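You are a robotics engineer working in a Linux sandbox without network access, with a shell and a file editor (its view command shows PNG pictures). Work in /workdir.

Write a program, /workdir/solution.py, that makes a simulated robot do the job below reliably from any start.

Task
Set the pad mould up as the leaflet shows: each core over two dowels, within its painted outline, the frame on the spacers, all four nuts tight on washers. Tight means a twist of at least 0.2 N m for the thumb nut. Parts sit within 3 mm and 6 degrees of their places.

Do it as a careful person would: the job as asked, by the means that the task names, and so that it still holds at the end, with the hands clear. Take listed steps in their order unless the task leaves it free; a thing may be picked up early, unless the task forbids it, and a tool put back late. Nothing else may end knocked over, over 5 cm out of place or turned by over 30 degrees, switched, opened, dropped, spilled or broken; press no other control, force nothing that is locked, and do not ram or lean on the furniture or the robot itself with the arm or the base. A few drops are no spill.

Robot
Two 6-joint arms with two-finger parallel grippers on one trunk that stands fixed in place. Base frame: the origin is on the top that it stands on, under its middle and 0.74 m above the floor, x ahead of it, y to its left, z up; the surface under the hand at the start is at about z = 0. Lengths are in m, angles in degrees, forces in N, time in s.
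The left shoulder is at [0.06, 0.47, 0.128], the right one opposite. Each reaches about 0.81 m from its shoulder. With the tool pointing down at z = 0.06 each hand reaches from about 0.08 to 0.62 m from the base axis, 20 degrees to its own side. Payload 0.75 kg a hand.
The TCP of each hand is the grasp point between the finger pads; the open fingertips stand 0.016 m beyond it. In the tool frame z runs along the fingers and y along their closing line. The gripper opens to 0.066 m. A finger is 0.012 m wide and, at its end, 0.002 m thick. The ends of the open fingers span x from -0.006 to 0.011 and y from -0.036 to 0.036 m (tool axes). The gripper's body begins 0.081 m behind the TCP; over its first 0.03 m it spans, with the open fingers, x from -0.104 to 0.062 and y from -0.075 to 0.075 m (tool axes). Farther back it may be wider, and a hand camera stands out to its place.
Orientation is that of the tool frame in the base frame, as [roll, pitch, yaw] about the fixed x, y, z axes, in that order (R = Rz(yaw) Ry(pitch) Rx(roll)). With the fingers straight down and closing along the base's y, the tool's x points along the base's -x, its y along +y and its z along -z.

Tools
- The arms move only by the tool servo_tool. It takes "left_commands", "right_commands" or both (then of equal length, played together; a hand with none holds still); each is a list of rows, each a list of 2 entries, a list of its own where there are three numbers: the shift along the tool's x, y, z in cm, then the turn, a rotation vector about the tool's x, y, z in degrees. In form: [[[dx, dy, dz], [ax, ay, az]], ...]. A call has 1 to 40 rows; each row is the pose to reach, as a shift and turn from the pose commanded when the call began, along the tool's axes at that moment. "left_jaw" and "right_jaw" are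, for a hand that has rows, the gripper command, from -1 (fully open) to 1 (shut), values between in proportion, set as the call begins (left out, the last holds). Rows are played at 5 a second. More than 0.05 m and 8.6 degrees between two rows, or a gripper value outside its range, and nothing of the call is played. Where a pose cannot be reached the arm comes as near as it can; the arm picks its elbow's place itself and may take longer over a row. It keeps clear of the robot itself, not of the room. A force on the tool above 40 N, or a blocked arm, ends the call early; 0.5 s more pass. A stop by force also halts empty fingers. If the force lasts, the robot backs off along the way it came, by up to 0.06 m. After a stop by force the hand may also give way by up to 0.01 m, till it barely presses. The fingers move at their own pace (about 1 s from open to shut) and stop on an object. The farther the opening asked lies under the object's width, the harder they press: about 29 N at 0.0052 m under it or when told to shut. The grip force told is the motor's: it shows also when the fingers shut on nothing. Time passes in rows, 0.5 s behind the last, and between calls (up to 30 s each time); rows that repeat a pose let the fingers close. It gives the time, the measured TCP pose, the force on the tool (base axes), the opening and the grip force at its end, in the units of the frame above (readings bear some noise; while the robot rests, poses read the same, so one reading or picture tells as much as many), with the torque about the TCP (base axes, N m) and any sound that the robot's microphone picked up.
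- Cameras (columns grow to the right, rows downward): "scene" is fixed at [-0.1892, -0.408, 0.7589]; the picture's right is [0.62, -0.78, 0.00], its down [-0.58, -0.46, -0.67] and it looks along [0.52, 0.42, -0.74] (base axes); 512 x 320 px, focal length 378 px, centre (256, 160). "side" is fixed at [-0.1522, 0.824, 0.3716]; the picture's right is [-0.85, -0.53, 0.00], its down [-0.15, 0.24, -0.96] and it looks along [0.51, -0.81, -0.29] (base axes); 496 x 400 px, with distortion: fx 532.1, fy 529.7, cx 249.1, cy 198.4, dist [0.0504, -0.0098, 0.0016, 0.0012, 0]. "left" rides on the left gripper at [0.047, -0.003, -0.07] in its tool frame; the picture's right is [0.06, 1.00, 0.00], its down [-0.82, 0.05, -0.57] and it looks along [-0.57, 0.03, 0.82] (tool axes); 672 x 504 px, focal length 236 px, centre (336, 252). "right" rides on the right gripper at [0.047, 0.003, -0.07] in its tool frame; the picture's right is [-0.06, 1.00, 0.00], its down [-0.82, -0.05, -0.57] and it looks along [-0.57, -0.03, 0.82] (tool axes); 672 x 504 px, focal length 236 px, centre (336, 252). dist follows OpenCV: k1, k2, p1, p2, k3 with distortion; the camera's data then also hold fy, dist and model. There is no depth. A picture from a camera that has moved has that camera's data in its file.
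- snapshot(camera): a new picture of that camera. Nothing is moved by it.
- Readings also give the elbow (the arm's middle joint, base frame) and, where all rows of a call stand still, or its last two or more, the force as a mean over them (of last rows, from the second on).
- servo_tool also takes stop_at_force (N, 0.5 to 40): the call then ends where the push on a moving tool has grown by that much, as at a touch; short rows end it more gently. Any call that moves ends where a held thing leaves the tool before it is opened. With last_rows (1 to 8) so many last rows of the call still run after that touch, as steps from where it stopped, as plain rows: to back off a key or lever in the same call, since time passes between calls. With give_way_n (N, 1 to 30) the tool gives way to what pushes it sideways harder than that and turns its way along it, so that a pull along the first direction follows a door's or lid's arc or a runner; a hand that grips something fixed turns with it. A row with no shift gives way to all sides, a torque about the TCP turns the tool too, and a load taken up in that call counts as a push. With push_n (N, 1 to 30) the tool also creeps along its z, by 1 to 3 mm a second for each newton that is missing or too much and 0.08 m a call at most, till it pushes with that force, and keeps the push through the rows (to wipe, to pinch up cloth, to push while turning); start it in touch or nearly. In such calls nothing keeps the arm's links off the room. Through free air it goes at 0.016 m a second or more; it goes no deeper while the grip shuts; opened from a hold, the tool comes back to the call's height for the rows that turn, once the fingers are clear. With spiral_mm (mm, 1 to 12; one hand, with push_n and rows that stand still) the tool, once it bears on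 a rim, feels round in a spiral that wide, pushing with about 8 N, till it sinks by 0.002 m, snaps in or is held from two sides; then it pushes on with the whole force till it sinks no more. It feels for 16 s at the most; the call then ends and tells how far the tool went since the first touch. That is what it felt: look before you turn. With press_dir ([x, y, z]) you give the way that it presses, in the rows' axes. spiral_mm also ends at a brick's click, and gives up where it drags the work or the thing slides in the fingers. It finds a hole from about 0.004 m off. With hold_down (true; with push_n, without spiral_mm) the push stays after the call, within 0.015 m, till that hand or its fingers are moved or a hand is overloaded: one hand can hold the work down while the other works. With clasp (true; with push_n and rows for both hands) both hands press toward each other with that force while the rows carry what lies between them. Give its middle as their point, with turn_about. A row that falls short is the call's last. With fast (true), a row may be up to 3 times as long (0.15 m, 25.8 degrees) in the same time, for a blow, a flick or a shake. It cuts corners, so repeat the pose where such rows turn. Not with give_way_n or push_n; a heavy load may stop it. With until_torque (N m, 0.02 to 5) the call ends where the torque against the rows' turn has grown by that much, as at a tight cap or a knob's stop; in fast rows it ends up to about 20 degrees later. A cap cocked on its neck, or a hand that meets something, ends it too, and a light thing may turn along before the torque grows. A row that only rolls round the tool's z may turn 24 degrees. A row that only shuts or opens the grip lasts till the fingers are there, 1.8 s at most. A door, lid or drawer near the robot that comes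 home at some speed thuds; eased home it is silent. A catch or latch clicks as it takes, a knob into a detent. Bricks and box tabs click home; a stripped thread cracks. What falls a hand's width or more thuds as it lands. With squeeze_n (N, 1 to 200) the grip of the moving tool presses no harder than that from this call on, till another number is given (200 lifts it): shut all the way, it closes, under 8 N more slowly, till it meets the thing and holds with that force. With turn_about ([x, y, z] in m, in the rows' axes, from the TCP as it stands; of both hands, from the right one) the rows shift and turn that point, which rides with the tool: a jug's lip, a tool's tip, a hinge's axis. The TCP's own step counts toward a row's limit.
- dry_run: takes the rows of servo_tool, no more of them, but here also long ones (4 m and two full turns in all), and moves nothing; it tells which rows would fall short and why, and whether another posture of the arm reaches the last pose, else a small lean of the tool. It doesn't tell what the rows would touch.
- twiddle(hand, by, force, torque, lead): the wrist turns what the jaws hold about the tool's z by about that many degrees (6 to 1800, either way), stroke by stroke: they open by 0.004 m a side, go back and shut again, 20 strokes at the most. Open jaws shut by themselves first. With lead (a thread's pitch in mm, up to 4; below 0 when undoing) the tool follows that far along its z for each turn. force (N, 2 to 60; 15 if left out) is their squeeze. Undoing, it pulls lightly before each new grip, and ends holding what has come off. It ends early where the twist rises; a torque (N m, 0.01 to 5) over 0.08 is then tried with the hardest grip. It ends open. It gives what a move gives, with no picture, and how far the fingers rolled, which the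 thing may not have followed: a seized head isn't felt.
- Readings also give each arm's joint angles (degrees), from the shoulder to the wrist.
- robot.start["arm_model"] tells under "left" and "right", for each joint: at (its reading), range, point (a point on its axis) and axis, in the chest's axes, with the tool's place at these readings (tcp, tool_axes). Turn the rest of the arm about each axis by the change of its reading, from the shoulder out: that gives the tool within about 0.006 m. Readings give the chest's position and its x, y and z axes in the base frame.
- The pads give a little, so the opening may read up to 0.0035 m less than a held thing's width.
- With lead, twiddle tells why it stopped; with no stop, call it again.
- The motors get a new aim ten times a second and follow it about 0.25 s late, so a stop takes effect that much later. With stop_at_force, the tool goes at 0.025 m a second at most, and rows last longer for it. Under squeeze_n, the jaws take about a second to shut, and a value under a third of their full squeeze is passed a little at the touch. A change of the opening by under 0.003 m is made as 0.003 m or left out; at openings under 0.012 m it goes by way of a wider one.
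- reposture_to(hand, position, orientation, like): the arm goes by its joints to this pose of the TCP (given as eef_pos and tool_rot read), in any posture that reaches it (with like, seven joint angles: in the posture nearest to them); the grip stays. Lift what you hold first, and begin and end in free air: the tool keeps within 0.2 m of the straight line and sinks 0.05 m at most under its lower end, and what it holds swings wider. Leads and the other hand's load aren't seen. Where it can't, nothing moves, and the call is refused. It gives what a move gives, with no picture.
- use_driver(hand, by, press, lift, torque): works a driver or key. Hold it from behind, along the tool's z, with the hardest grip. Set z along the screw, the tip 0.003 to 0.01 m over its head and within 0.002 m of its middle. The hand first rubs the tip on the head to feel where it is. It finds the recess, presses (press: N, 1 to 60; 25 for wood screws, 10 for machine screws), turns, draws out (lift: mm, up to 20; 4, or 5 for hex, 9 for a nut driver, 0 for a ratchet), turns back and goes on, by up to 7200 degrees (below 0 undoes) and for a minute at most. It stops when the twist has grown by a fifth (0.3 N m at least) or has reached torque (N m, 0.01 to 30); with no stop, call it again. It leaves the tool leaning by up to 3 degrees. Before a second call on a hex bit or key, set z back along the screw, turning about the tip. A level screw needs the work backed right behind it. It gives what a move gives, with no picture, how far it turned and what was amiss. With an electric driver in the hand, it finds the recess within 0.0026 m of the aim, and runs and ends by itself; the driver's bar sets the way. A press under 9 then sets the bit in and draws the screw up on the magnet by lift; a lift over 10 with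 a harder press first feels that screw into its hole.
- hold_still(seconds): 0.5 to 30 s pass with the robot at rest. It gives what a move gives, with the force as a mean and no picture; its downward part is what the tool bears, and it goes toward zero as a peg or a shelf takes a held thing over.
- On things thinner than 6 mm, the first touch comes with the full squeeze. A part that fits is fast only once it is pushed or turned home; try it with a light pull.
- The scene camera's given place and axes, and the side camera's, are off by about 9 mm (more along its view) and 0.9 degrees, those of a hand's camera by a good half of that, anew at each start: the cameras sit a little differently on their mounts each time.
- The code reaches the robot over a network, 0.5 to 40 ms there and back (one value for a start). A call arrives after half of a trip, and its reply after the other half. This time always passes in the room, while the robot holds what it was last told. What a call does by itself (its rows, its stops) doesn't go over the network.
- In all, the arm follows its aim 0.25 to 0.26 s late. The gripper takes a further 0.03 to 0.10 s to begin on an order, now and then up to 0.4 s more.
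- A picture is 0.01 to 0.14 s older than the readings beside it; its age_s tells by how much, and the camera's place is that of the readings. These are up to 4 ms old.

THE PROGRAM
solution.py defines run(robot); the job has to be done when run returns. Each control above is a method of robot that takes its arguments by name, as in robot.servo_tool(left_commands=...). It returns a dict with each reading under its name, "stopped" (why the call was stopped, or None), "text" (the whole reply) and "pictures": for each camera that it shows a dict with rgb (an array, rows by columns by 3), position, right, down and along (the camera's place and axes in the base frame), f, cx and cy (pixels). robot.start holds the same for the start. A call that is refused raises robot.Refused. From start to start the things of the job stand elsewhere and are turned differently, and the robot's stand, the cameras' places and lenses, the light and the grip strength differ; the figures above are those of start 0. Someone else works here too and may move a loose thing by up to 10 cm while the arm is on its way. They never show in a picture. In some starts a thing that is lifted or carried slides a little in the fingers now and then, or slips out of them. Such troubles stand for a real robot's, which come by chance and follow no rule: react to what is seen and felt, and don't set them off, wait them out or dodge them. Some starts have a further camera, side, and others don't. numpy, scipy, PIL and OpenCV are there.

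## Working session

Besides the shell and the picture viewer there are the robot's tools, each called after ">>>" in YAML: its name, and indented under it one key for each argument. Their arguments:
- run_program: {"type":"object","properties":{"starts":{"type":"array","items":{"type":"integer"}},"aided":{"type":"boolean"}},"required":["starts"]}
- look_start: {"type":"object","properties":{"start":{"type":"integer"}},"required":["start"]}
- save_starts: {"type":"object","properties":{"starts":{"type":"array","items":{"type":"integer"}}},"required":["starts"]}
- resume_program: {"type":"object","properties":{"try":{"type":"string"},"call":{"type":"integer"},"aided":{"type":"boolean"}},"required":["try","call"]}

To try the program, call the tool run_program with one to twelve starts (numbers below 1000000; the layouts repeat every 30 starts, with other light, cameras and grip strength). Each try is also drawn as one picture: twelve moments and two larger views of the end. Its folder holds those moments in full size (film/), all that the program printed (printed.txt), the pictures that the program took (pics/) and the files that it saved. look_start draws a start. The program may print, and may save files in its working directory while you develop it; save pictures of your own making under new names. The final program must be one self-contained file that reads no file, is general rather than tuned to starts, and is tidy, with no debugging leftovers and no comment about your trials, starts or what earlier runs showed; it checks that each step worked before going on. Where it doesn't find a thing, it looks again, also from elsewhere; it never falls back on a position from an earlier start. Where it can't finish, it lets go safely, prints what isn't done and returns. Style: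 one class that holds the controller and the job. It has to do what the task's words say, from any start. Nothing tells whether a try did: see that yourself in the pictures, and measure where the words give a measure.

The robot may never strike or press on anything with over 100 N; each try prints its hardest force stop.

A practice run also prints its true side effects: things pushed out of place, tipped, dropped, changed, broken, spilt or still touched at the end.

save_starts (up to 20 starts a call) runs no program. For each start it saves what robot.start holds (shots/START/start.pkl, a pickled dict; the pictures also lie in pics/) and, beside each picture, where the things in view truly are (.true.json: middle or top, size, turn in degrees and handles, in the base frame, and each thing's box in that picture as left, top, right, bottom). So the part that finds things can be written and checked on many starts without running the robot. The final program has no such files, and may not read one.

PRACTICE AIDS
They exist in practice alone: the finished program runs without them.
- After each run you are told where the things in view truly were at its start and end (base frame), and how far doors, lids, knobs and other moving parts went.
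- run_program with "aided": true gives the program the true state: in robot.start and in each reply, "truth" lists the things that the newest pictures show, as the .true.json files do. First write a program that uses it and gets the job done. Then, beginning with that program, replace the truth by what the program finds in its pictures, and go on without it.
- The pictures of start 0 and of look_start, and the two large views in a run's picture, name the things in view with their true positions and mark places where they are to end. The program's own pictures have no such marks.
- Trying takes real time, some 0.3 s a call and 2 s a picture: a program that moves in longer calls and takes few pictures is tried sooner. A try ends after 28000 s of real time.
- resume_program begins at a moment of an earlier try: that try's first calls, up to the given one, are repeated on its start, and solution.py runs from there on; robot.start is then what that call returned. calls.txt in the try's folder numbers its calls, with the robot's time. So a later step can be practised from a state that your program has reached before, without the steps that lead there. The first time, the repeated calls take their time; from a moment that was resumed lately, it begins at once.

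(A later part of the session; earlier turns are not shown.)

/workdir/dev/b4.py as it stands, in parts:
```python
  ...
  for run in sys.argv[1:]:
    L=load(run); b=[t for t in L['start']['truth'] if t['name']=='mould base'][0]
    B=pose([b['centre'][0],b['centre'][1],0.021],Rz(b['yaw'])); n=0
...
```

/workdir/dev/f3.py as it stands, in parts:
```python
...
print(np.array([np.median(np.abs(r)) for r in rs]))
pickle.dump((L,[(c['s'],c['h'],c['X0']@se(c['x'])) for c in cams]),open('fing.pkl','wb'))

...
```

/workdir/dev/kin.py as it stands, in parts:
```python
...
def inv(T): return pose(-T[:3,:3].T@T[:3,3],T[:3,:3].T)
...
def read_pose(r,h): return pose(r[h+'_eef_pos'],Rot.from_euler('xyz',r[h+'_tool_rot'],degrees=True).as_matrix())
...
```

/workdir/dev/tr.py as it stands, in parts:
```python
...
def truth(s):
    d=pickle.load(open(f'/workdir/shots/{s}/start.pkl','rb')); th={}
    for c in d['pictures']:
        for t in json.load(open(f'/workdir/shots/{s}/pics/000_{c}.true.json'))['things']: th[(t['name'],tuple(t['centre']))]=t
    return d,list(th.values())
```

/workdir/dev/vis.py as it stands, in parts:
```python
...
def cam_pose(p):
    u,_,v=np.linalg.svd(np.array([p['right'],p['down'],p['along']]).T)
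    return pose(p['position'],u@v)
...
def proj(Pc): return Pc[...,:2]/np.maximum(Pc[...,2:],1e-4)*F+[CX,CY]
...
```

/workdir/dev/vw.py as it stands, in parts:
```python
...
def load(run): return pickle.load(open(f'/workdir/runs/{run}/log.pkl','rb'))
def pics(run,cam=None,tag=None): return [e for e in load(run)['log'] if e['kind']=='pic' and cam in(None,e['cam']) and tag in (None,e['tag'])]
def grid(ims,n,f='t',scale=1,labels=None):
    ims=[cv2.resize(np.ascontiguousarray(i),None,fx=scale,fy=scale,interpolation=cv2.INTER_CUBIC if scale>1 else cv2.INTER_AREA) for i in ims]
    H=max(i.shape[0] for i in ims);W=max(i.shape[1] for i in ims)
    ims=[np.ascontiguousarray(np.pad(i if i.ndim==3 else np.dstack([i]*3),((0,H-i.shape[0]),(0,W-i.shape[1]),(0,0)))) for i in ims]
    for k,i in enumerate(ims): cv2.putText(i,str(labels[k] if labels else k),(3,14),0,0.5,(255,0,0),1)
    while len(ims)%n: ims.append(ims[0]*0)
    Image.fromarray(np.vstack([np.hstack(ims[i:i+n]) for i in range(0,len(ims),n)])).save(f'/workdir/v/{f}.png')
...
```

View /workdir/v/t.png

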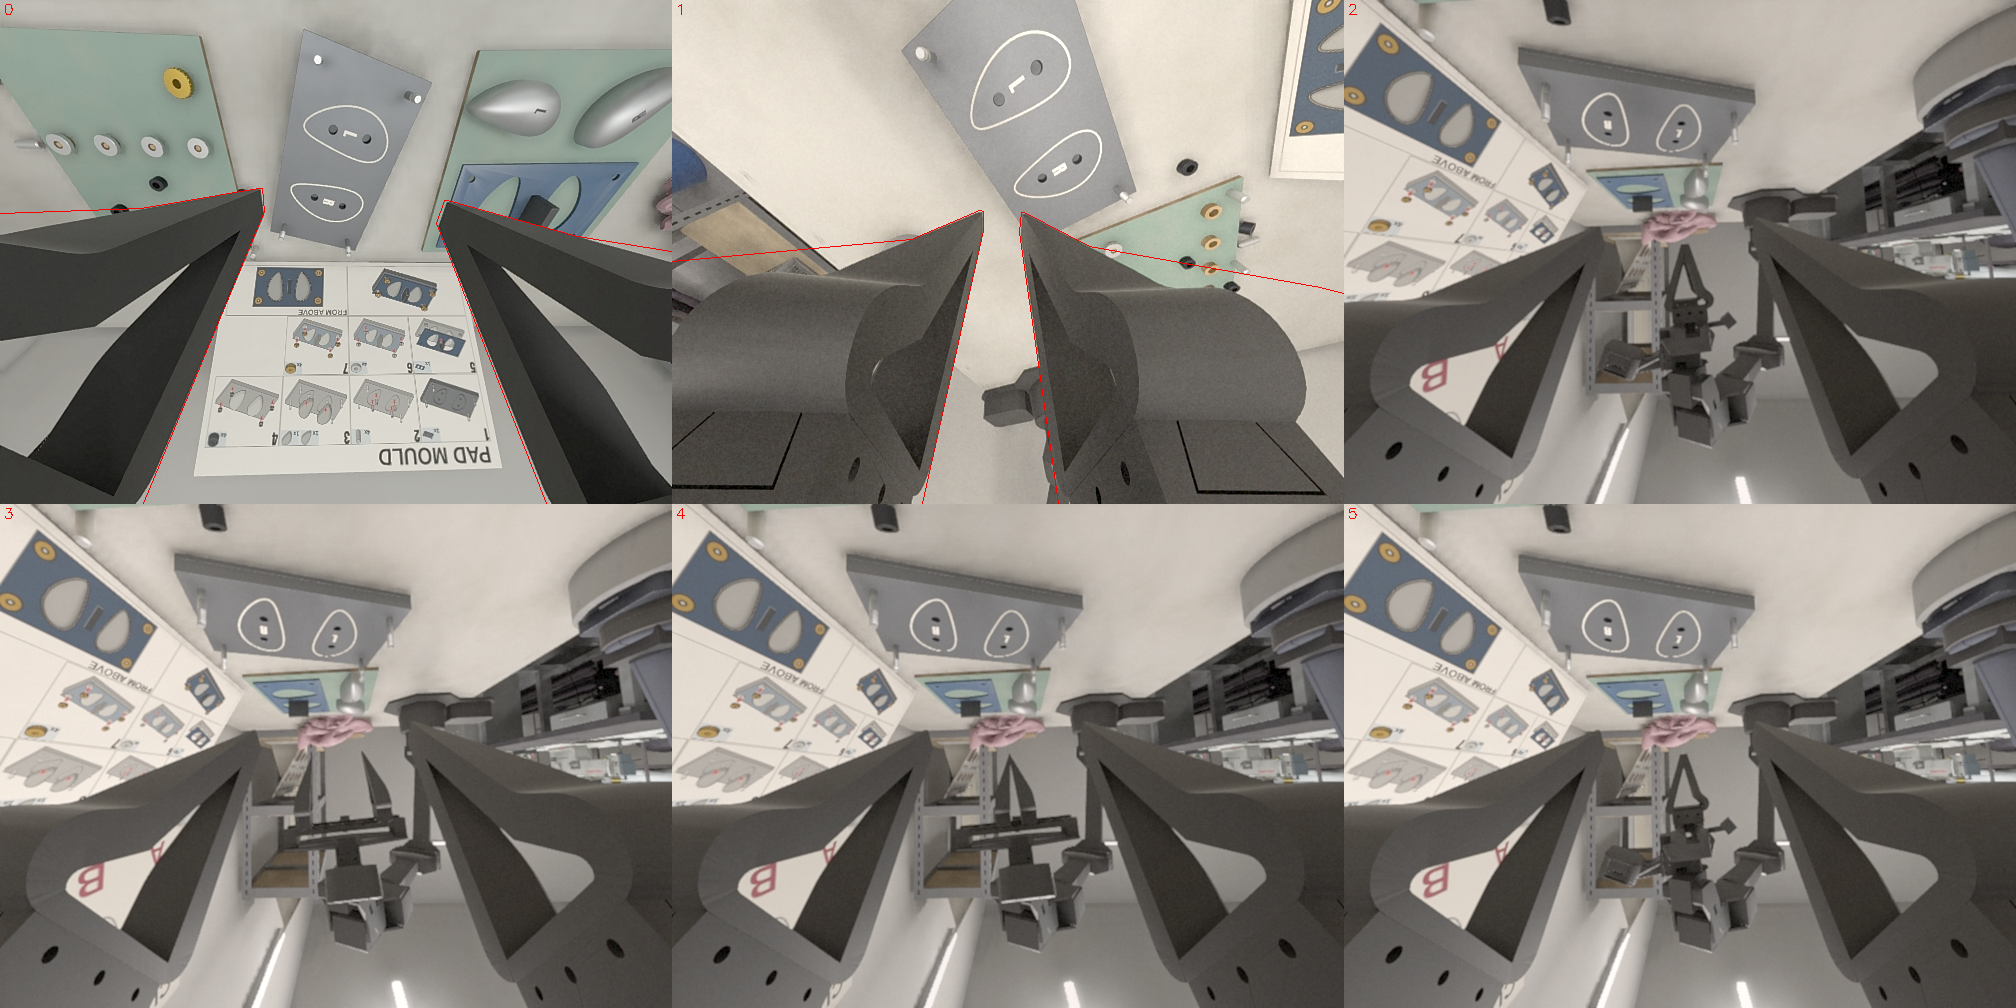

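```bash
cd /workdir/dev; python3 - <<'E'
from kin import *; from vw import *; from vis import *
H=pics('007_start0','right','hand')
X={(s,h):x for s,h,x in pickle.load(open('fing.pkl','rb'))[1]}
b=[t for t in load('007_start0')['start']['truth'] if t['name']=='mould base'][0]
ims=[]
for k,ax in ((3,0),(1,1),(2,1)):
    e=H[k]; C=cam_pose(e['pic']); T=read_pose(e['r'],'left')
    U,Z=np.meshgrid(np.arange(-.13,.13,.0004),np.arange(-.24,.05,.0004))
    P=np.zeros(U.shape+(3,)); P[...,ax]=U; P[...,2]=Z
    uv=proj(xf(inv(C)@T,P)); im=cv2.remap(e['pic']['rgb'],uv[...,0].astype('f4'),uv[...,1].astype('f4'),cv2.INTER_CUBIC)
    im=(255*(im/255)**.6).astype(np.uint8)
    for u in np.arange(-.12,.121,.02):
        c=int((u+.13)/.0004); im[::6,c]=(255,0,0); cv2.putText(im,'%d'%round(u*1000),(c-10,720),0,.4,(255,255,0))
    for z in np.arange(-.22,.05,.02):
        c=int((z+.24)/.0004); im[c,::6]=(255,0,0); cv2.putText(im,'%d'%round(z*1000),(0,c),0,.4,(255,255,0))
    ims.append(im); print((inv(T)@C)[:3,3])
grid(ims,3)
E
```

```text
[ 0.00148606 -0.31276223 -0.01478926]
[-0.31189405 -0.00516039 -0.01570648]
[-0.3135317  -0.0029681  -0.01726388]
```

View /workdir/v/t.png

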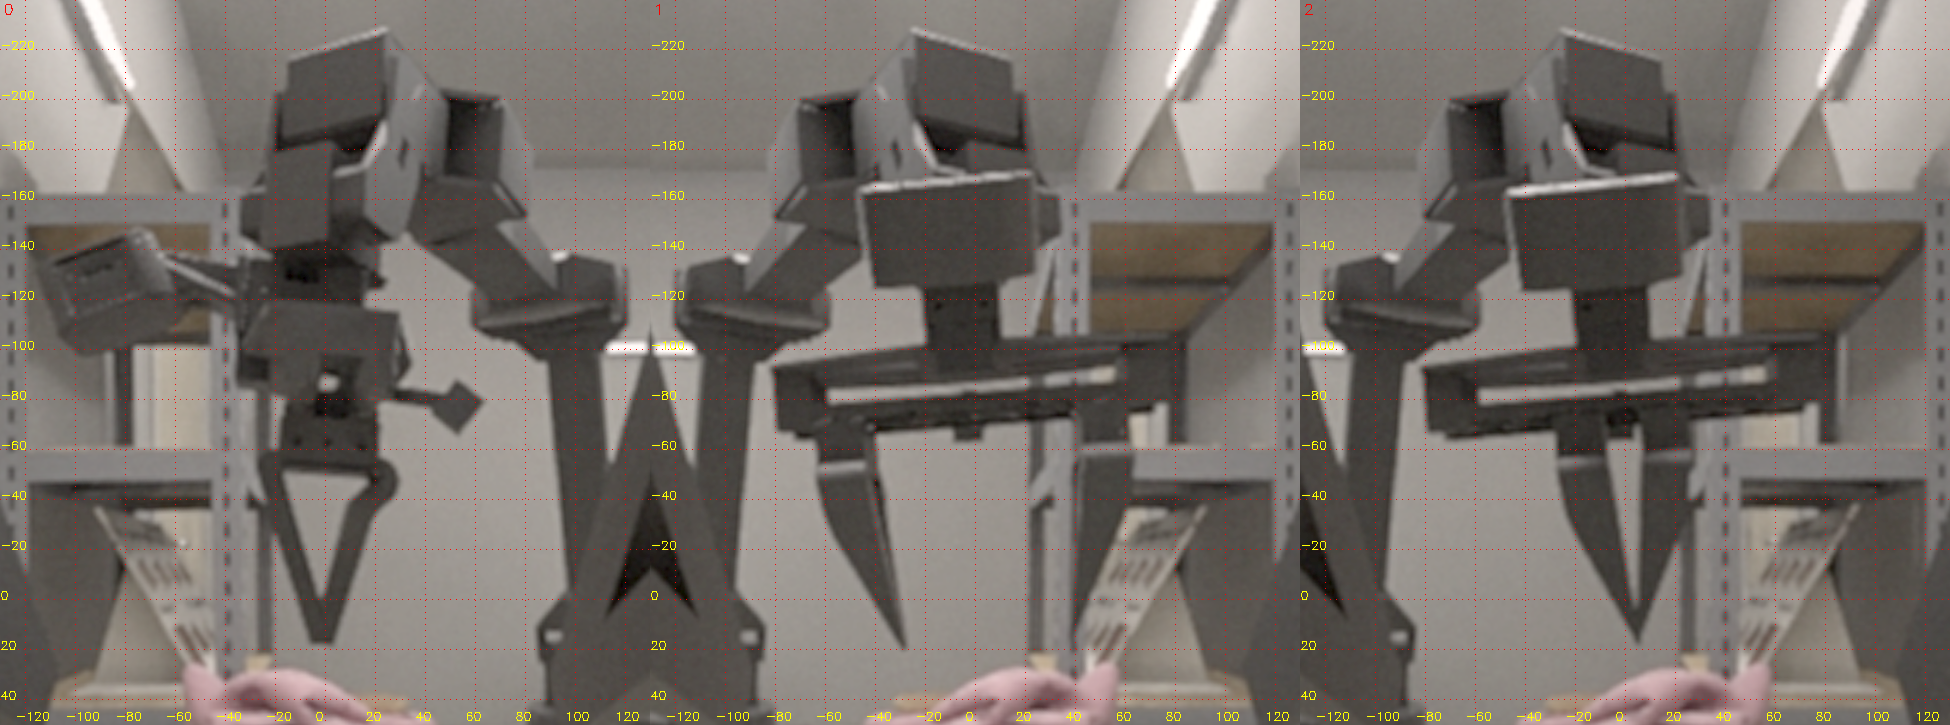

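```bash
mkdir -p /workdir/src; cd /workdir/src; cat > a_geo.py <<'E'
"""Sets up the pad mould: dowels, cores, spacers, clamp frame, washers and thumb nuts.

Lengths are in metres and angles in radians. Poses are 4 x 4 matrices in the base frame.
"""
from types import SimpleNamespace as Record

import cv2
import numpy as np
from scipy.optimize import least_squares
from scipy.spatial.transform import Rotation

MM, DEG = 1e-3, np.pi / 180
UP = np.array([0.0, 0.0, 1.0])
inv, norm = np.linalg.inv, np.linalg.norm


# ---------------------------------------------------------------------------------- geometry

def unit(v):
    return v / (norm(v, axis=-1, keepdims=True) + 1e-12)


def turn(v):
    """Rotation matrices of rotation vectors."""
    v = np.asarray(v, float)
    angle = norm(v, axis=-1)[..., None, None]
    K = (v @ np.cross(np.eye(3), np.eye(3)[:, None]).reshape(3, 9)).reshape(v.shape[:-1] + (3, 3))
    return np.eye(3) + np.sinc(angle / np.pi) * K + np.sinc(angle / np.pi / 2) ** 2 / 2 * K @ K


def about(axis, angle):
    c, s = np.cos(angle), np.sin(angle)
    i, j = (axis + 1) % 3, (axis + 2) % 3
    R = np.zeros(np.shape(angle) + (3, 3))
    R[..., axis, axis], R[..., i, i], R[..., j, j], R[..., j, i], R[..., i, j] = 1, c, c, s, -s
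    return R


def pose(p, R=np.eye(3)):
    T = np.zeros(np.broadcast_shapes(np.shape(p)[:-1], R.shape[:-2]) + (4, 4))
    T[..., :3, :3], T[..., :3, 3], T[..., 3, 3] = R, p, 1
    return T


def step(x):
    """Pose of a shift and a rotation vector."""
    return pose(x[..., :3], turn(x[..., 3:]))


def twist(T):
    """Shift and rotation vector of a pose."""
    return np.concatenate([T[..., :3, 3], Rotation.from_matrix(T[..., :3, :3]).as_rotvec()], -1)


def moved(T, P):
    return np.asarray(P) @ np.swapaxes(T[..., :3, :3], -1, -2) + (T[:3, 3] if T.ndim == 2 else T[..., None, :3, 3])


def shifted(T, shift):
    return pose(T[..., :3, 3] + shift, T[..., :3, :3])


def flat(x, y, z, yaw):
    return pose([x, y, z], about(2, yaw))


def heading(T):
    return np.arctan2(T[1, 0], T[0, 0])


def pointing(yaw, tilt):
    """Tool axes with level jaws; at yaw 0 the camera is on the -x side, and tilt raises it."""
    return about(2, yaw) @ about(1, tilt + np.pi)


# ---------------------------------------------------------------------------------- the robot

UPPER_ARM, FOREARM, HAND = np.array([0.0596, 0, 0.3]), 0.3, 0.1997
JOINT_LOW = np.array([-120, -32, 26, -125, 16, -168]) * DEG
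JOINT_HIGH = np.array([120, 68, 148, 125, 120, 168]) * DEG
JOINT_PLAY = np.array([0.27, 0.58, 0.48, 0.08, 0.08, 0.25]) * DEG
JOINT_STIFFNESS = np.array([43, 265, 227, 10.4, 37, 10.4])
# Spread of the faults in the readings: joint zeros, sag, tool place, shoulder place.
FAULT_SPREAD = np.r_[[3 * DEG] * 6, [0.05] * 3, [0.7 * MM] * 3, [0.4 * DEG] * 3, [2 * MM] * 3]
FULL_OPEN = 66 * MM
CAMERA_MOUNT = {"left": step(np.r_[0.0473, -0.0028, -0.0700, np.array([-28.05, -26.45, 83.65]) * DEG]),
                "right": step(np.r_[0.0473, 0.0028, -0.0705, np.array([-26.85, -28.54, 90.21]) * DEG])}


def arm_points(q, shoulder):
    """Elbow, wrist and tool pose at joint angles q."""
    R = about(2, q[..., 0])
    elbow = shoulder + R @ about(1, q[..., 1]) @ UPPER_ARM
    R = R @ about(1, q[..., 1] + q[..., 2])
    wrist = elbow + FOREARM * R[..., 2]
    R = R @ about(2, q[..., 3]) @ about(1, q[..., 4]) @ about(2, q[..., 5])
    return elbow, wrist, pose(wrist + HAND * R[..., 2], R)


def forward(q, shoulder):
    return arm_points(q, shoulder)[2]


def backward(T, shoulder):
    w = T[..., :3, 3] - HAND * T[..., :3, 2] - shoulder
    upper, kink = norm(UPPER_ARM), np.arctan2(UPPER_ARM[0], UPPER_ARM[2])
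    bend = np.arccos(np.clip(((w ** 2).sum(-1) - upper ** 2 - FOREARM ** 2) / (2 * upper * FOREARM), -1, 1))
    waist = np.arctan2(w[..., 1], w[..., 0])
    lean = (np.arctan2(np.hypot(w[..., 0], w[..., 1]), w[..., 2])
            - np.arctan2(FOREARM * np.sin(bend), upper + FOREARM * np.cos(bend)))
    W = np.swapaxes(about(2, waist) @ about(1, lean + bend), -1, -2) @ T[..., :3, :3]
    return np.stack([waist, lean - kink, bend + kink, np.arctan2(W[..., 1, 2], W[..., 0, 2]),
                     np.arccos(np.clip(W[..., 2, 2], -1, 1)), np.arctan2(W[..., 2, 1], -W[..., 2, 0])], -1)


def joint_faults(q, faults):
    """True joint angles less their readings: zero errors, and sag under the arm's weight."""
    fore = FOREARM * np.sin(q[..., 1] + q[..., 2])
    hand = HAND * np.sin(q[..., 1] + q[..., 2] + q[..., 4])
    none = 0 * fore
    levers = [none, faults[6] * (FOREARM * np.sin(q[..., 1]) + fore), faults[7] * fore, none, faults[8] * hand, none]
    return faults[:6] + np.stack(levers, -1)


def true_tool(q, shoulder, faults):
    return forward(q + joint_faults(q, faults), shoulder + faults[15:]) @ step(faults[9:15])


def joints_for(T, shoulder, faults):
    q = backward(T @ inv(step(faults[9:15])), shoulder + faults[15:])
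    return q - joint_faults(q - joint_faults(q, faults), faults)


def within_reach(q, margin=0.0):
    return ((q > JOINT_LOW + margin) & (q < JOINT_HIGH - margin)).all(-1)


def hand_spheres(width):
    """The hand as spheres (x, y, z, radius) in the tool's axes."""
    spheres = []
    for z in (15, 12, 9, 5, 0, -6, -12, -19, -27, -36, -46, -58):
        back, front = -1 + 0.365 * (z - 16), np.interp(-z, [-16, 18, 45], [8, 15, 33])
        inner, outer = 0.1 * (16 - z), np.interp(-z, [-16, 18, 35, 50], [2, 16, 24, 28])
        r = (outer - inner) / 2
        for x in np.linspace(back + r, front - r, 3):
            spheres += [(x, side * (width / MM / 2 + inner + r), z, r) for side in (-1, 1)]
    spheres += [(x, y, -92, 18) for x in (-17, 18) for y in np.linspace(-60, 60, 7)]
    spheres += [(51, 0, -75, 14), (-55, 0, -122, 24)] + [(-88, y, -122, 27) for y in (-8, 8)]
    spheres += [(0, 0, z, 38) for z in (-130, -165, -200)]
    return np.array(spheres) * MM


def distance_to(block, P):
    """Signed distance from points to a box or an upright cylinder."""
    over = np.abs(moved(inv(block.pose), P))
    if block.round:
        over = np.stack([np.hypot(over[..., 0], over[..., 1]), over[..., 2]], -1) - block.half[1:]
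    else:
        over = over - block.half
    return norm(np.maximum(over, 0), axis=-1) + np.minimum(over.max(-1), 0)


def block(T, size, round=False, lift=0.0):
    """A solid of this size that stands on the xy plane of T, or lift above it."""
    return Record(pose=T @ pose([0, 0, lift + size[2] / 2]), half=np.array(size) / 2, round=round)
E
cat > b_vis.py <<'E'


# ---------------------------------------------------------------------------------- pictures

GAMMA = 2.2
LINEAR = (np.arange(256, dtype=np.float32) / 255) ** GAMMA
BRIGHT, ANY = np.ones(3) / 3, np.zeros(3)


def project(view, P):
    """Pixels and depths of points of the base frame."""
    P = moved(inv(view.camera), P)
    return P[..., :2] / np.maximum(P[..., 2:], 1e-3) * view.f + view.centre, P[..., 2]


def on_plane(view, pixels, z):
    rays = (np.asarray(pixels, float) - view.centre) / view.f @ view.camera[:3, :2].T + view.camera[:3, 2]
    return view.camera[:3, 3] + rays * ((z - view.camera[2, 3]) / np.minimum(rays[..., 2:], -1e-3))


def sample(image, pixels):
    return cv2.remap(image, pixels.astype(np.float32), None, cv2.INTER_LINEAR, borderMode=cv2.BORDER_REPLICATE)


def in_sight(view, pixels, depth):
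    u, v = np.moveaxis(np.clip(pixels, 0, np.array(view.free.shape[::-1]) - 1).astype(int), -1, 0)
    return view.free[v, u] & (depth > 0.02)


def outline(points, change=ANY, paint=0.0, closed=True):
    """Edge points as rows: place, tangent, the colour's change towards the outside, half width.

    The inside lies to the left of the tangent. A half width makes it a bright painted line.
    """
    tangents = np.roll(points, -1, 0) - np.roll(points, 1, 0) if closed else np.gradient(points, axis=0)
    return np.c_[points, unit(tangents), np.tile(np.r_[change, paint], (len(points), 1))]


def line(a, b, change=ANY, spacing=4 * MM):
    n = max(2, int(norm(np.subtract(b, a)) / spacing))
    return outline(np.linspace(a, b, 2 * n + 1)[1::2], change, closed=False)


def circle(centre, radius, change=ANY, n=16):
    a = np.arange(n) * 2 * np.pi / n
    return outline(centre + radius * np.c_[np.cos(a), np.sin(a), 0 * a], change)


def rectangle(size, z, change=ANY, spacing=5 * MM):
    corners = np.array([(-1, -1), (1, -1), (1, 1), (-1, 1)]) * np.array(size[:2]) / 2
    return np.vstack([line([*corners[i - 1], z], [*corners[i], z], change, spacing) for i in range(4)])


def find_edges(view, T, edges, reach):
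    """Looks across each edge point of a shape at pose T, up to reach pixels, for that edge."""
    pixels, depth = project(view, moved(T, edges[:, :3]))
    keep = in_sight(view, pixels, depth)
    edges, pixels = edges[keep], pixels[keep]
    if not len(edges):
        return Record(points=edges[:, :3], normals=pixels, pixels=pixels, strength=depth[keep], total=0)
    along = unit(project(view, moved(T, edges[:, :3] + 1e-4 * edges[:, 3:6]))[0] - pixels)
    normals = along[:, ::-1] * [-1, 1]
    offsets = np.arange(-reach - 2.5, reach + 2.6, 0.5)

    def slope(shift):
        at = pixels[:, None] + (offsets + shift)[..., None] * normals[:, None]
        profile = sum(sample(view.linear, at + k * along[:, None]) for k in (-1, 0, 1)) / 3
        profile = cv2.GaussianBlur(profile, (7, 1), 1.2)
        rise = profile[:, 6:-2] - profile[:, 2:-6]
        signed = (rise * edges[:, None, 6:9]).sum(2)
        return np.where(edges[:, 6:9].any(1)[:, None], signed, norm(rise, axis=2) / 3 ** 0.5), profile

    score, profile = slope(0)
    if edges[:, 9].any():
        beside = project(view, moved(T, edges[:, :3] + np.cross(edges[:, 3:6], UP) * edges[:, 9:]))[0]
        half = np.maximum(np.abs(((beside - pixels) * normals).sum(1)), 1)[:, None]
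        before, after = slope(-half)[0], -slope(half)[0]
        score = np.where(edges[:, 9:] > 0, (before + after) / 2 - 0.1 * np.abs(before - after), score)
    offsets, rows = offsets[4:-4], np.arange(len(edges))
    seen = score * 255 / GAMMA * (profile[:, 4:-4].mean(2) + 0.004) ** (1 / GAMMA - 1)
    near = np.sqrt(np.maximum(seen, 0)) * np.exp(-0.5 * (offsets / (reach + 0.5)) ** 2)
    peaks = (score[:, 1:-1] >= score[:, :-2]) & (score[:, 1:-1] >= score[:, 2:])
    i = np.argmax(near[:, 1:-1] * peaks, 1) + 1
    a, b, c = score[rows, i - 1], score[rows, i], score[rows, i + 1]
    offset = offsets[i] + 0.25 * (a - c) / np.minimum(a - 2 * b + c, -1e-9)
    ok = peaks[rows, i - 1] & (seen[rows, i] > 3.5)
    return Record(points=edges[ok, :3], normals=normals[ok], pixels=(pixels + offset[:, None] * normals)[ok],
                  strength=seen[rows, i][ok], total=len(edges))


def fit(views, shape, start, spread, reaches=(6, 3, 2)):
    """The pose near start at which the shape's edges lie best on those in the views.

    shape gives its edges as seen from a place in its own axes; spread tells how far the pose may
    be off along and about these axes. share is the part of the edges in sight that were matched.
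    """
    T, prior = start, np.diag(1 / np.asarray(spread, float) ** 2)
    for reach in reaches:
        found = [find_edges(view, T, shape((inv(T) @ view.camera)[:3, 3]), reach) for view in views]
        strength = np.concatenate([edges.strength for edges in found])
        for k in range(4):
            misses, slopes = [], []
            for view, edges in zip(views, found):
                M = inv(view.camera) @ T
                P = moved(M, edges.points)
                ray = P[:, :2] / P[:, 2:]
                misses.append(((edges.pixels - view.centre - view.f * ray) * edges.normals).sum(1))
                push = np.c_[edges.normals, -(edges.normals * ray).sum(1)] * view.f / P[:, 2:] @ M[:3, :3]
                slopes.append(np.c_[push, np.cross(edges.points, push)])
            miss, J = np.concatenate(misses), np.vstack(slopes)
            weight = np.minimum(strength / 12, 1) / (1 + (miss / max(0.7, reach * 0.6 ** (k + 1))) ** 2) ** 2
            information = J.T @ (J * weight[:, None])
            pull = J.T @ (weight * miss) - prior @ twist(inv(start) @ T)
            T = T @ step(np.linalg.solve(information + prior, pull))
    total = sum(edges.total for edges in found)
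    good = np.abs(miss) < 0.7
    return Record(pose=T, information=information, count=good.sum(), share=good.sum() / max(total, 1), total=total,
                  score=(np.minimum(strength / 12, 1) * np.exp(-(miss / 0.7) ** 2)).sum() / max(total, 1))


def top_view(view, region, z, size):
    """The picture laid on the plane at height z: its colours, what is in sight, the cells' places."""
    x, y = np.meshgrid(np.arange(region[0], region[1], size), np.arange(region[2], region[3], size))
    places = np.dstack([x, y, 0 * x + z])
    pixels, depth = project(view, places)
    return sample(view.rgb, pixels).astype(np.float32), in_sight(view, pixels, depth), places


def search(view, edges, z, region, slack=2, count=5, size=2 * MM):
    """The likeliest level poses, within the region, of a flat shape at height z."""
    margin = norm(edges[:, :2], axis=1).max() + size
    image, free, places = top_view(view, np.array(region) + np.array([-1, 1, -1, 1]) * margin, z, size / 2)
    image = cv2.GaussianBlur(image, (0, 0), 1)
    dx, dy = cv2.Sobel(image, cv2.CV_32F, 1, 0) / 4, cv2.Sobel(image, cv2.CV_32F, 0, 1) / 4
    xx, yy, xy = (dx * dx).mean(2), (dy * dy).mean(2), (dx * dy).mean(2)
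    strength = np.clip(np.sqrt(xx + yy) / 10 - 0.3, 0, 1) * free
    direction = np.arctan2(2 * xy, xx - yy)
    spot = cv2.getStructuringElement(cv2.MORPH_ELLIPSE, (4 * slack + 1, 4 * slack + 1))
    layers = []
    for k in range(12):
        layer = (strength * np.maximum(np.cos(direction - k * np.pi / 6), 0) ** 4).astype(np.float32)
        layer = cv2.GaussianBlur(cv2.dilate(layer, spot), (0, 0), slack + 1)
        layers.append((layer - 0.7 * cv2.blur(layer, (31, 31)))[::2, ::2].copy())
    rim = int(margin / size)
    rows, columns = np.array(layers[0].shape) - 2 * rim
    edges, found = edges[::max(1, len(edges) // 80)], []
    for yaw in np.arange(0, 2 * np.pi, (slack + 1) * size / margin):
        cells = np.round(edges[:, :3] @ about(2, yaw).T / size).astype(int) + rim
        kinds = np.round((np.arctan2(edges[:, 4], edges[:, 3]) + yaw) / (np.pi / 12) + 6).astype(int) % 12
        total = sum(layers[k][v:v + rows, u:u + columns] for (u, v, _), k in zip(cells, kinds))
        for _ in range(2):
            _, best, _, (u, v) = cv2.minMaxLoc(total)
            found.append((best, flat(*places[2 * (v + rim), 2 * (u + rim)], yaw)))
            cv2.circle(total, (u, v), rim // 2, 0, -1)
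    poses = []
    for _, T in sorted(found, key=lambda item: -item[0]):
        if len(poses) < count and all(norm(twist(inv(T) @ other) / ([margin / 5] * 3 + [0.3] * 3)) > 1 for other in poses):
            poses.append(T)
    return poses


def finger_edges(width):
    """The straight edges of both fingers that the hand's camera sees against the background."""
    lines = np.array([[(8.89, 2.18, 13.28), (14.46, 14.53, -14.6)], [(2, 0, 14.81), (6, 0, 14.79)],
                      [(-24.16, 6.31, -48.02), (-1.97, 0.08, 12.7)]]) * MM + [0, width / 2, 0]
    return np.vstack([line(*(ends * [1, side, 1])[::-side], BRIGHT, 1.4 * MM) for side in (-1, 1) for ends in lines])


def unhidden(view, mount, width):
    """The pixels that the fingers leave free."""
    shape = np.array([(-35, 9, -75), (-0.8, -0.3, 16), (8.3, -0.3, 16), (15.1, 16, -18), (16, 60, -38),
                      (14, 90, -50), (-35, 90, -100)]) * MM + [0, width / 2, 0]
    hidden = np.zeros(view.rgb.shape[:2], np.uint8)
    for side in (-1, 1):
        pixels = project(view, moved(view.camera @ inv(mount), shape * [1, side, 1]))[0]
        cv2.fillPoly(hidden, [np.clip(pixels, -9000, 9000).astype(np.int32)], 1)
    hidden[[0, -1]] = hidden[:, [0, -1]] = 1
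    return cv2.dilate(hidden, np.ones((7, 7), np.uint8)) == 0
E
cat > c_things.py <<'E'


# ---------------------------------------------------------------------------------- the things

def smooth_loop(points, z, n=96):
    loop = np.fft.irfft(np.fft.rfft(points, axis=0), n, axis=0) * n / len(points) * MM
    return np.c_[loop, np.full(n, z)]


def mirrored(loop):
    return loop[::-1] * [-1, 1, 1]


BASE_SIZE = np.array([240, 140, 22]) * MM
PAINTED = smooth_loop([
    (-40.87, 51.59), (-51.47, 49.23), (-60.55, 43.46), (-67.71, 35.41), (-72.59, 25.85), (-75.11, 15.46),
    (-75.42, 4.79), (-73.87, -5.65), (-70.77, -15.81), (-66.44, -25.45), (-61.08, -34.43), (-54.75, -42.61),
    (-46.31, -49.89), (-37.21, -50.58), (-31.47, -42.2), (-28.58, -32.06), (-26.39, -21.92), (-24.43, -11.4),
    (-22.73, -0.97), (-21.38, 9.61), (-20.7, 20.09), (-21.22, 30.64), (-24.04, 40.77), (-30.74, 48.72)], 0.6 * MM)
HOLES = np.array([(-47, 24, 0), (-45, -18, 0), (47, 24, 0), (45, -18, 0)]) * MM
STUDS = np.array([(-102, -52, 0), (102, 52, 0), (102, -52, 0), (-102, 52, 0)]) * MM
BASE_EDGES = np.vstack([outline(PAINTED, BRIGHT, 0.8 * MM), outline(mirrored(PAINTED), BRIGHT, 0.8 * MM),
                        rectangle(BASE_SIZE, 0)] + [circle(hole, 5.5 * MM, BRIGHT) for hole in HOLES])
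E
cat a_geo.py b_vis.py c_things.py > ../dev/job.py; cd ../dev; cat > t1.py <<'E'
from job import *; from vw import *; from kin import read_pose; from vis import cam_pose
import time
np.set_printoptions(precision=2,suppress=True,linewidth=170)
def mk(pic,C=None):
    v=Record(rgb=pic['rgb'],linear=LINEAR[pic['rgb']],f=pic['f'],centre=np.array([pic['cx'],pic['cy']])-.5,camera=cam_pose(pic) if C is None else C); v.free=np.ones(v.rgb.shape[:2],bool); return v
def calib_mount(views,h):
    M=CAMERA_MOUNT[h]; E=finger_edges(FULL_OPEN); E[:,:3]=moved(inv(M),E[:,:3]); E[:,3:6]=E[:,3:6]@M[:3,:3]
    v=views[0]; g=cv2.GaussianBlur(np.minimum(v.rgb.mean(2),60).astype(np.float32),(0,0),2)
    G=np.mgrid[-14:15,-14:15,-14:15].reshape(3,-1).T*MM; e=E[::3]
    n=unit(project(v,e[:,:3]+1e-4*e[:,3:6])[0]-project(v,e[:,:3])[0])[:,::-1]*[-1,1]
    U=project(v,e[None,:,:3]+G[:,None])[0]; sc=(sample(g,U+3*n)-sample(g,U-3*n)).sum(1)
    r=fit(views,lambda eye:E,pose(G[np.argmax(sc)]),[5*MM]*3+[.009]*3,(6,4,3,2,2))
    return M@inv(r.pose),r
if __name__=='__main__':
  X={(s,h):x for s,h,x in pickle.load(open('fing.pkl','rb'))[1]}
  from tr import truth
  for s in range(0,30,2):
    st,th=truth(s)
    for h in ('left','right'):
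        t=time.time(); v=mk(st['pictures'][h],np.eye(4)); v.free[[0,-1]]=v.free[:,[0,-1]]=0; M,r=calib_mount([v],h); d=twist(inv(X[s,h])@M)
        print(s,h,d[:3]/MM,d[3:]/DEG,'%.2f %.2f'%(r.share,time.time()-t),end=' ')
        if h=='left':
            t=time.time(); v.camera=read_pose(st,h)@M; v.free=unhidden(v,M,FULL_OPEN)
            R=[fit([v],lambda e:BASE_EDGES,T,[.03]*3+[.2]*3,(12,8,5,3,2,2)) for T in search(v,BASE_EDGES[:256],.022,(.1,.45,-.1,.25),3)]
            b=[t for t in th if t['name']=='mould base'][0]; k=np.argmax([r.count for r in R])
            print('\n     base',k,R[k].count,'%.2f'%R[k].share,R[k].pose[:3,3]*1000,round(heading(R[k].pose)/DEG),b['centre'],b['yaw'],'%.2f'%(time.time()-t),end='')
        print()
E
python3 t1.py
```

```text
0 left [-0.06 -0.    0.01] [0.   0.04 0.  ] 0.92 0.13 
     base 0 379 0.93 [325.99  74.68  20.18] -14 [0.347, 0.07, 0.029] -15.0 0.36
0 right [-0.13 -0.17  0.07] [-0.1   0.08 -0.  ] 0.99 0.07 
2 left [ 0.11  0.06 -0.  ] [ 0.04 -0.06  0.02] 0.98 0.08 
     base 0 380 0.93 [252.15  98.92  20.68] -92 [0.251, 0.097, 0.029] -87.0 0.36
2 right [-0.27  0.03 -0.01] [ 0.02  0.14 -0.03] 0.98 0.07 
4 left [ 0.02  0.02 -0.02] [ 0.02 -0.01 -0.  ] 0.99 0.07 
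     base 0 363 0.99 [294.74 111.69  22.71] -75 [0.297, 0.099, 0.029] -74.0 0.35
4 right [ 0.01 -0.05  0.03] [-0.02  0.    0.01] 0.99 0.07 
6 left [ 0.12  0.04 -0.04] [ 0.02 -0.07  0.01] 0.95 0.07 
     base 0 324 0.99 [367.63  98.53  21.74] 95 [0.369, 0.09, 0.029] 96.0 0.33
6 right [-0.09 -0.02  0.01] [-0.01  0.06  0.  ] 0.98 0.07 
8 left [-0.08 -0.08  0.05] [-0.04  0.05  0.  ] 0.94 0.07 
     base 1 361 0.94 [349.25  81.11  18.32] 25 [0.345, 0.101, 0.029] 20.0 0.34
8 right [-0.09  0.01 -0.  ] [ 0.01  0.06 -0.01] 0.99 0.10 
10 left [ 0.25  0.09 -0.03] [ 0.05 -0.14  0.05] 0.99 0.07 
     base 0 340 0.94 [321.93 113.26  19.91] -169 [0.321, 0.122, 0.029] -167.0 0.33
10 right [ 0.01 -0.07  0.02] [-0.04 -0.    0.01] 1.00 0.07 
12 left [ 0.09 -0.03  0.02] [-0.02 -0.07  0.01] 0.92 0.07 
     base 0 306 0.95 [227.97  82.34  21.99] -162 [0.244, 0.103, 0.029] -162.0 0.33
12 right [-0.06 -0.04 -0.01] [-0.03  0.05 -0.  ] 0.99 0.07 
14 left [-0.04 -0.03  0.  ] [-0.02  0.03 -0.01] 0.99 0.07 
     base 0 286 0.97 [291.95  93.5   18.  ] 20 [0.293, 0.112, 0.029] 19.0 0.32
14 right [-0.09  0.09 -0.03] [ 0.07  0.05 -0.02] 0.98 0.07 
16 left [ 0.   -0.09  0.04] [-0.06  0.01  0.01] 0.92 0.07 
     base 1 320 0.90 [336.06  70.16  21.56] 14 [0.332, 0.063, 0.029] 15.0 0.33
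16 right [-0.08 -0.02  0.02] [-0.01  0.04 -0.01] 0.99 0.07 
18 left [-0.28 -5.56 19.4 ] [-0.05 -0.06 -0.06] 0.87 0.07 
     base 0 342 0.96 [313.73 123.75   5.26] -151 [0.315, 0.115, 0.029] -151.0 0.33
18 right [-0.07  0.03 -0.02] [ 0.02  0.04 -0.  ] 0.99 0.10 
20 left [ 0.09  0.01 -0.01] [ 0.02 -0.05  0.  ] 0.94 0.07 
     base 0 370 0.91 [359.75 106.01  20.87] 123 [0.356, 0.093, 0.029] 123.0 0.34
20 right [ 0.1  -0.02  0.03] [-0.01 -0.06  0.01] 1.00 0.07 
22 left [ 0.1  -0.01 -0.  ] [-0.   -0.06  0.01] 0.99 0.07 
     base 0 138 0.98 [207.19 131.49  19.4 ] 158 [0.196, 0.097, 0.029] 165.0 0.32
22 right [ 0.01 -0.02  0.01] [-0.   -0.01 -0.01] 1.00 0.07 
24 left [ 0.12  0.03 -0.03] [ 0.02 -0.08  0.  ] 0.96 0.07 
     base 0 281 0.93 [288.16  97.66  14.49] 23 [0.28, 0.114, 0.029] 17.0 0.34
24 right [-0.05 -0.01 -0.01] [-0.    0.03 -0.  ] 0.97 0.08 
26 left [-0.01 -0.01 -0.01] [-0.01  0.   -0.01] 0.98 0.07 
     base 0 244 0.96 [269.18 108.27  13.27] -154 [0.265, 0.123, 0.029] -159.0 0.33
26 right [-0.09 -0.01  0.01] [-0.    0.05 -0.01] 0.99 0.08 
28 left [ 0.01  0.01 -0.01] [ 0.01 -0.01  0.  ] 0.96 0.07 
     base 0 385 0.96 [354.73  75.32  22.12] -107 [0.344, 0.081, 0.029] -105.0 0.37
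28 right [ 0.   -0.04  0.01] [-0.03  0.01  0.01] 0.99 0.10 
```

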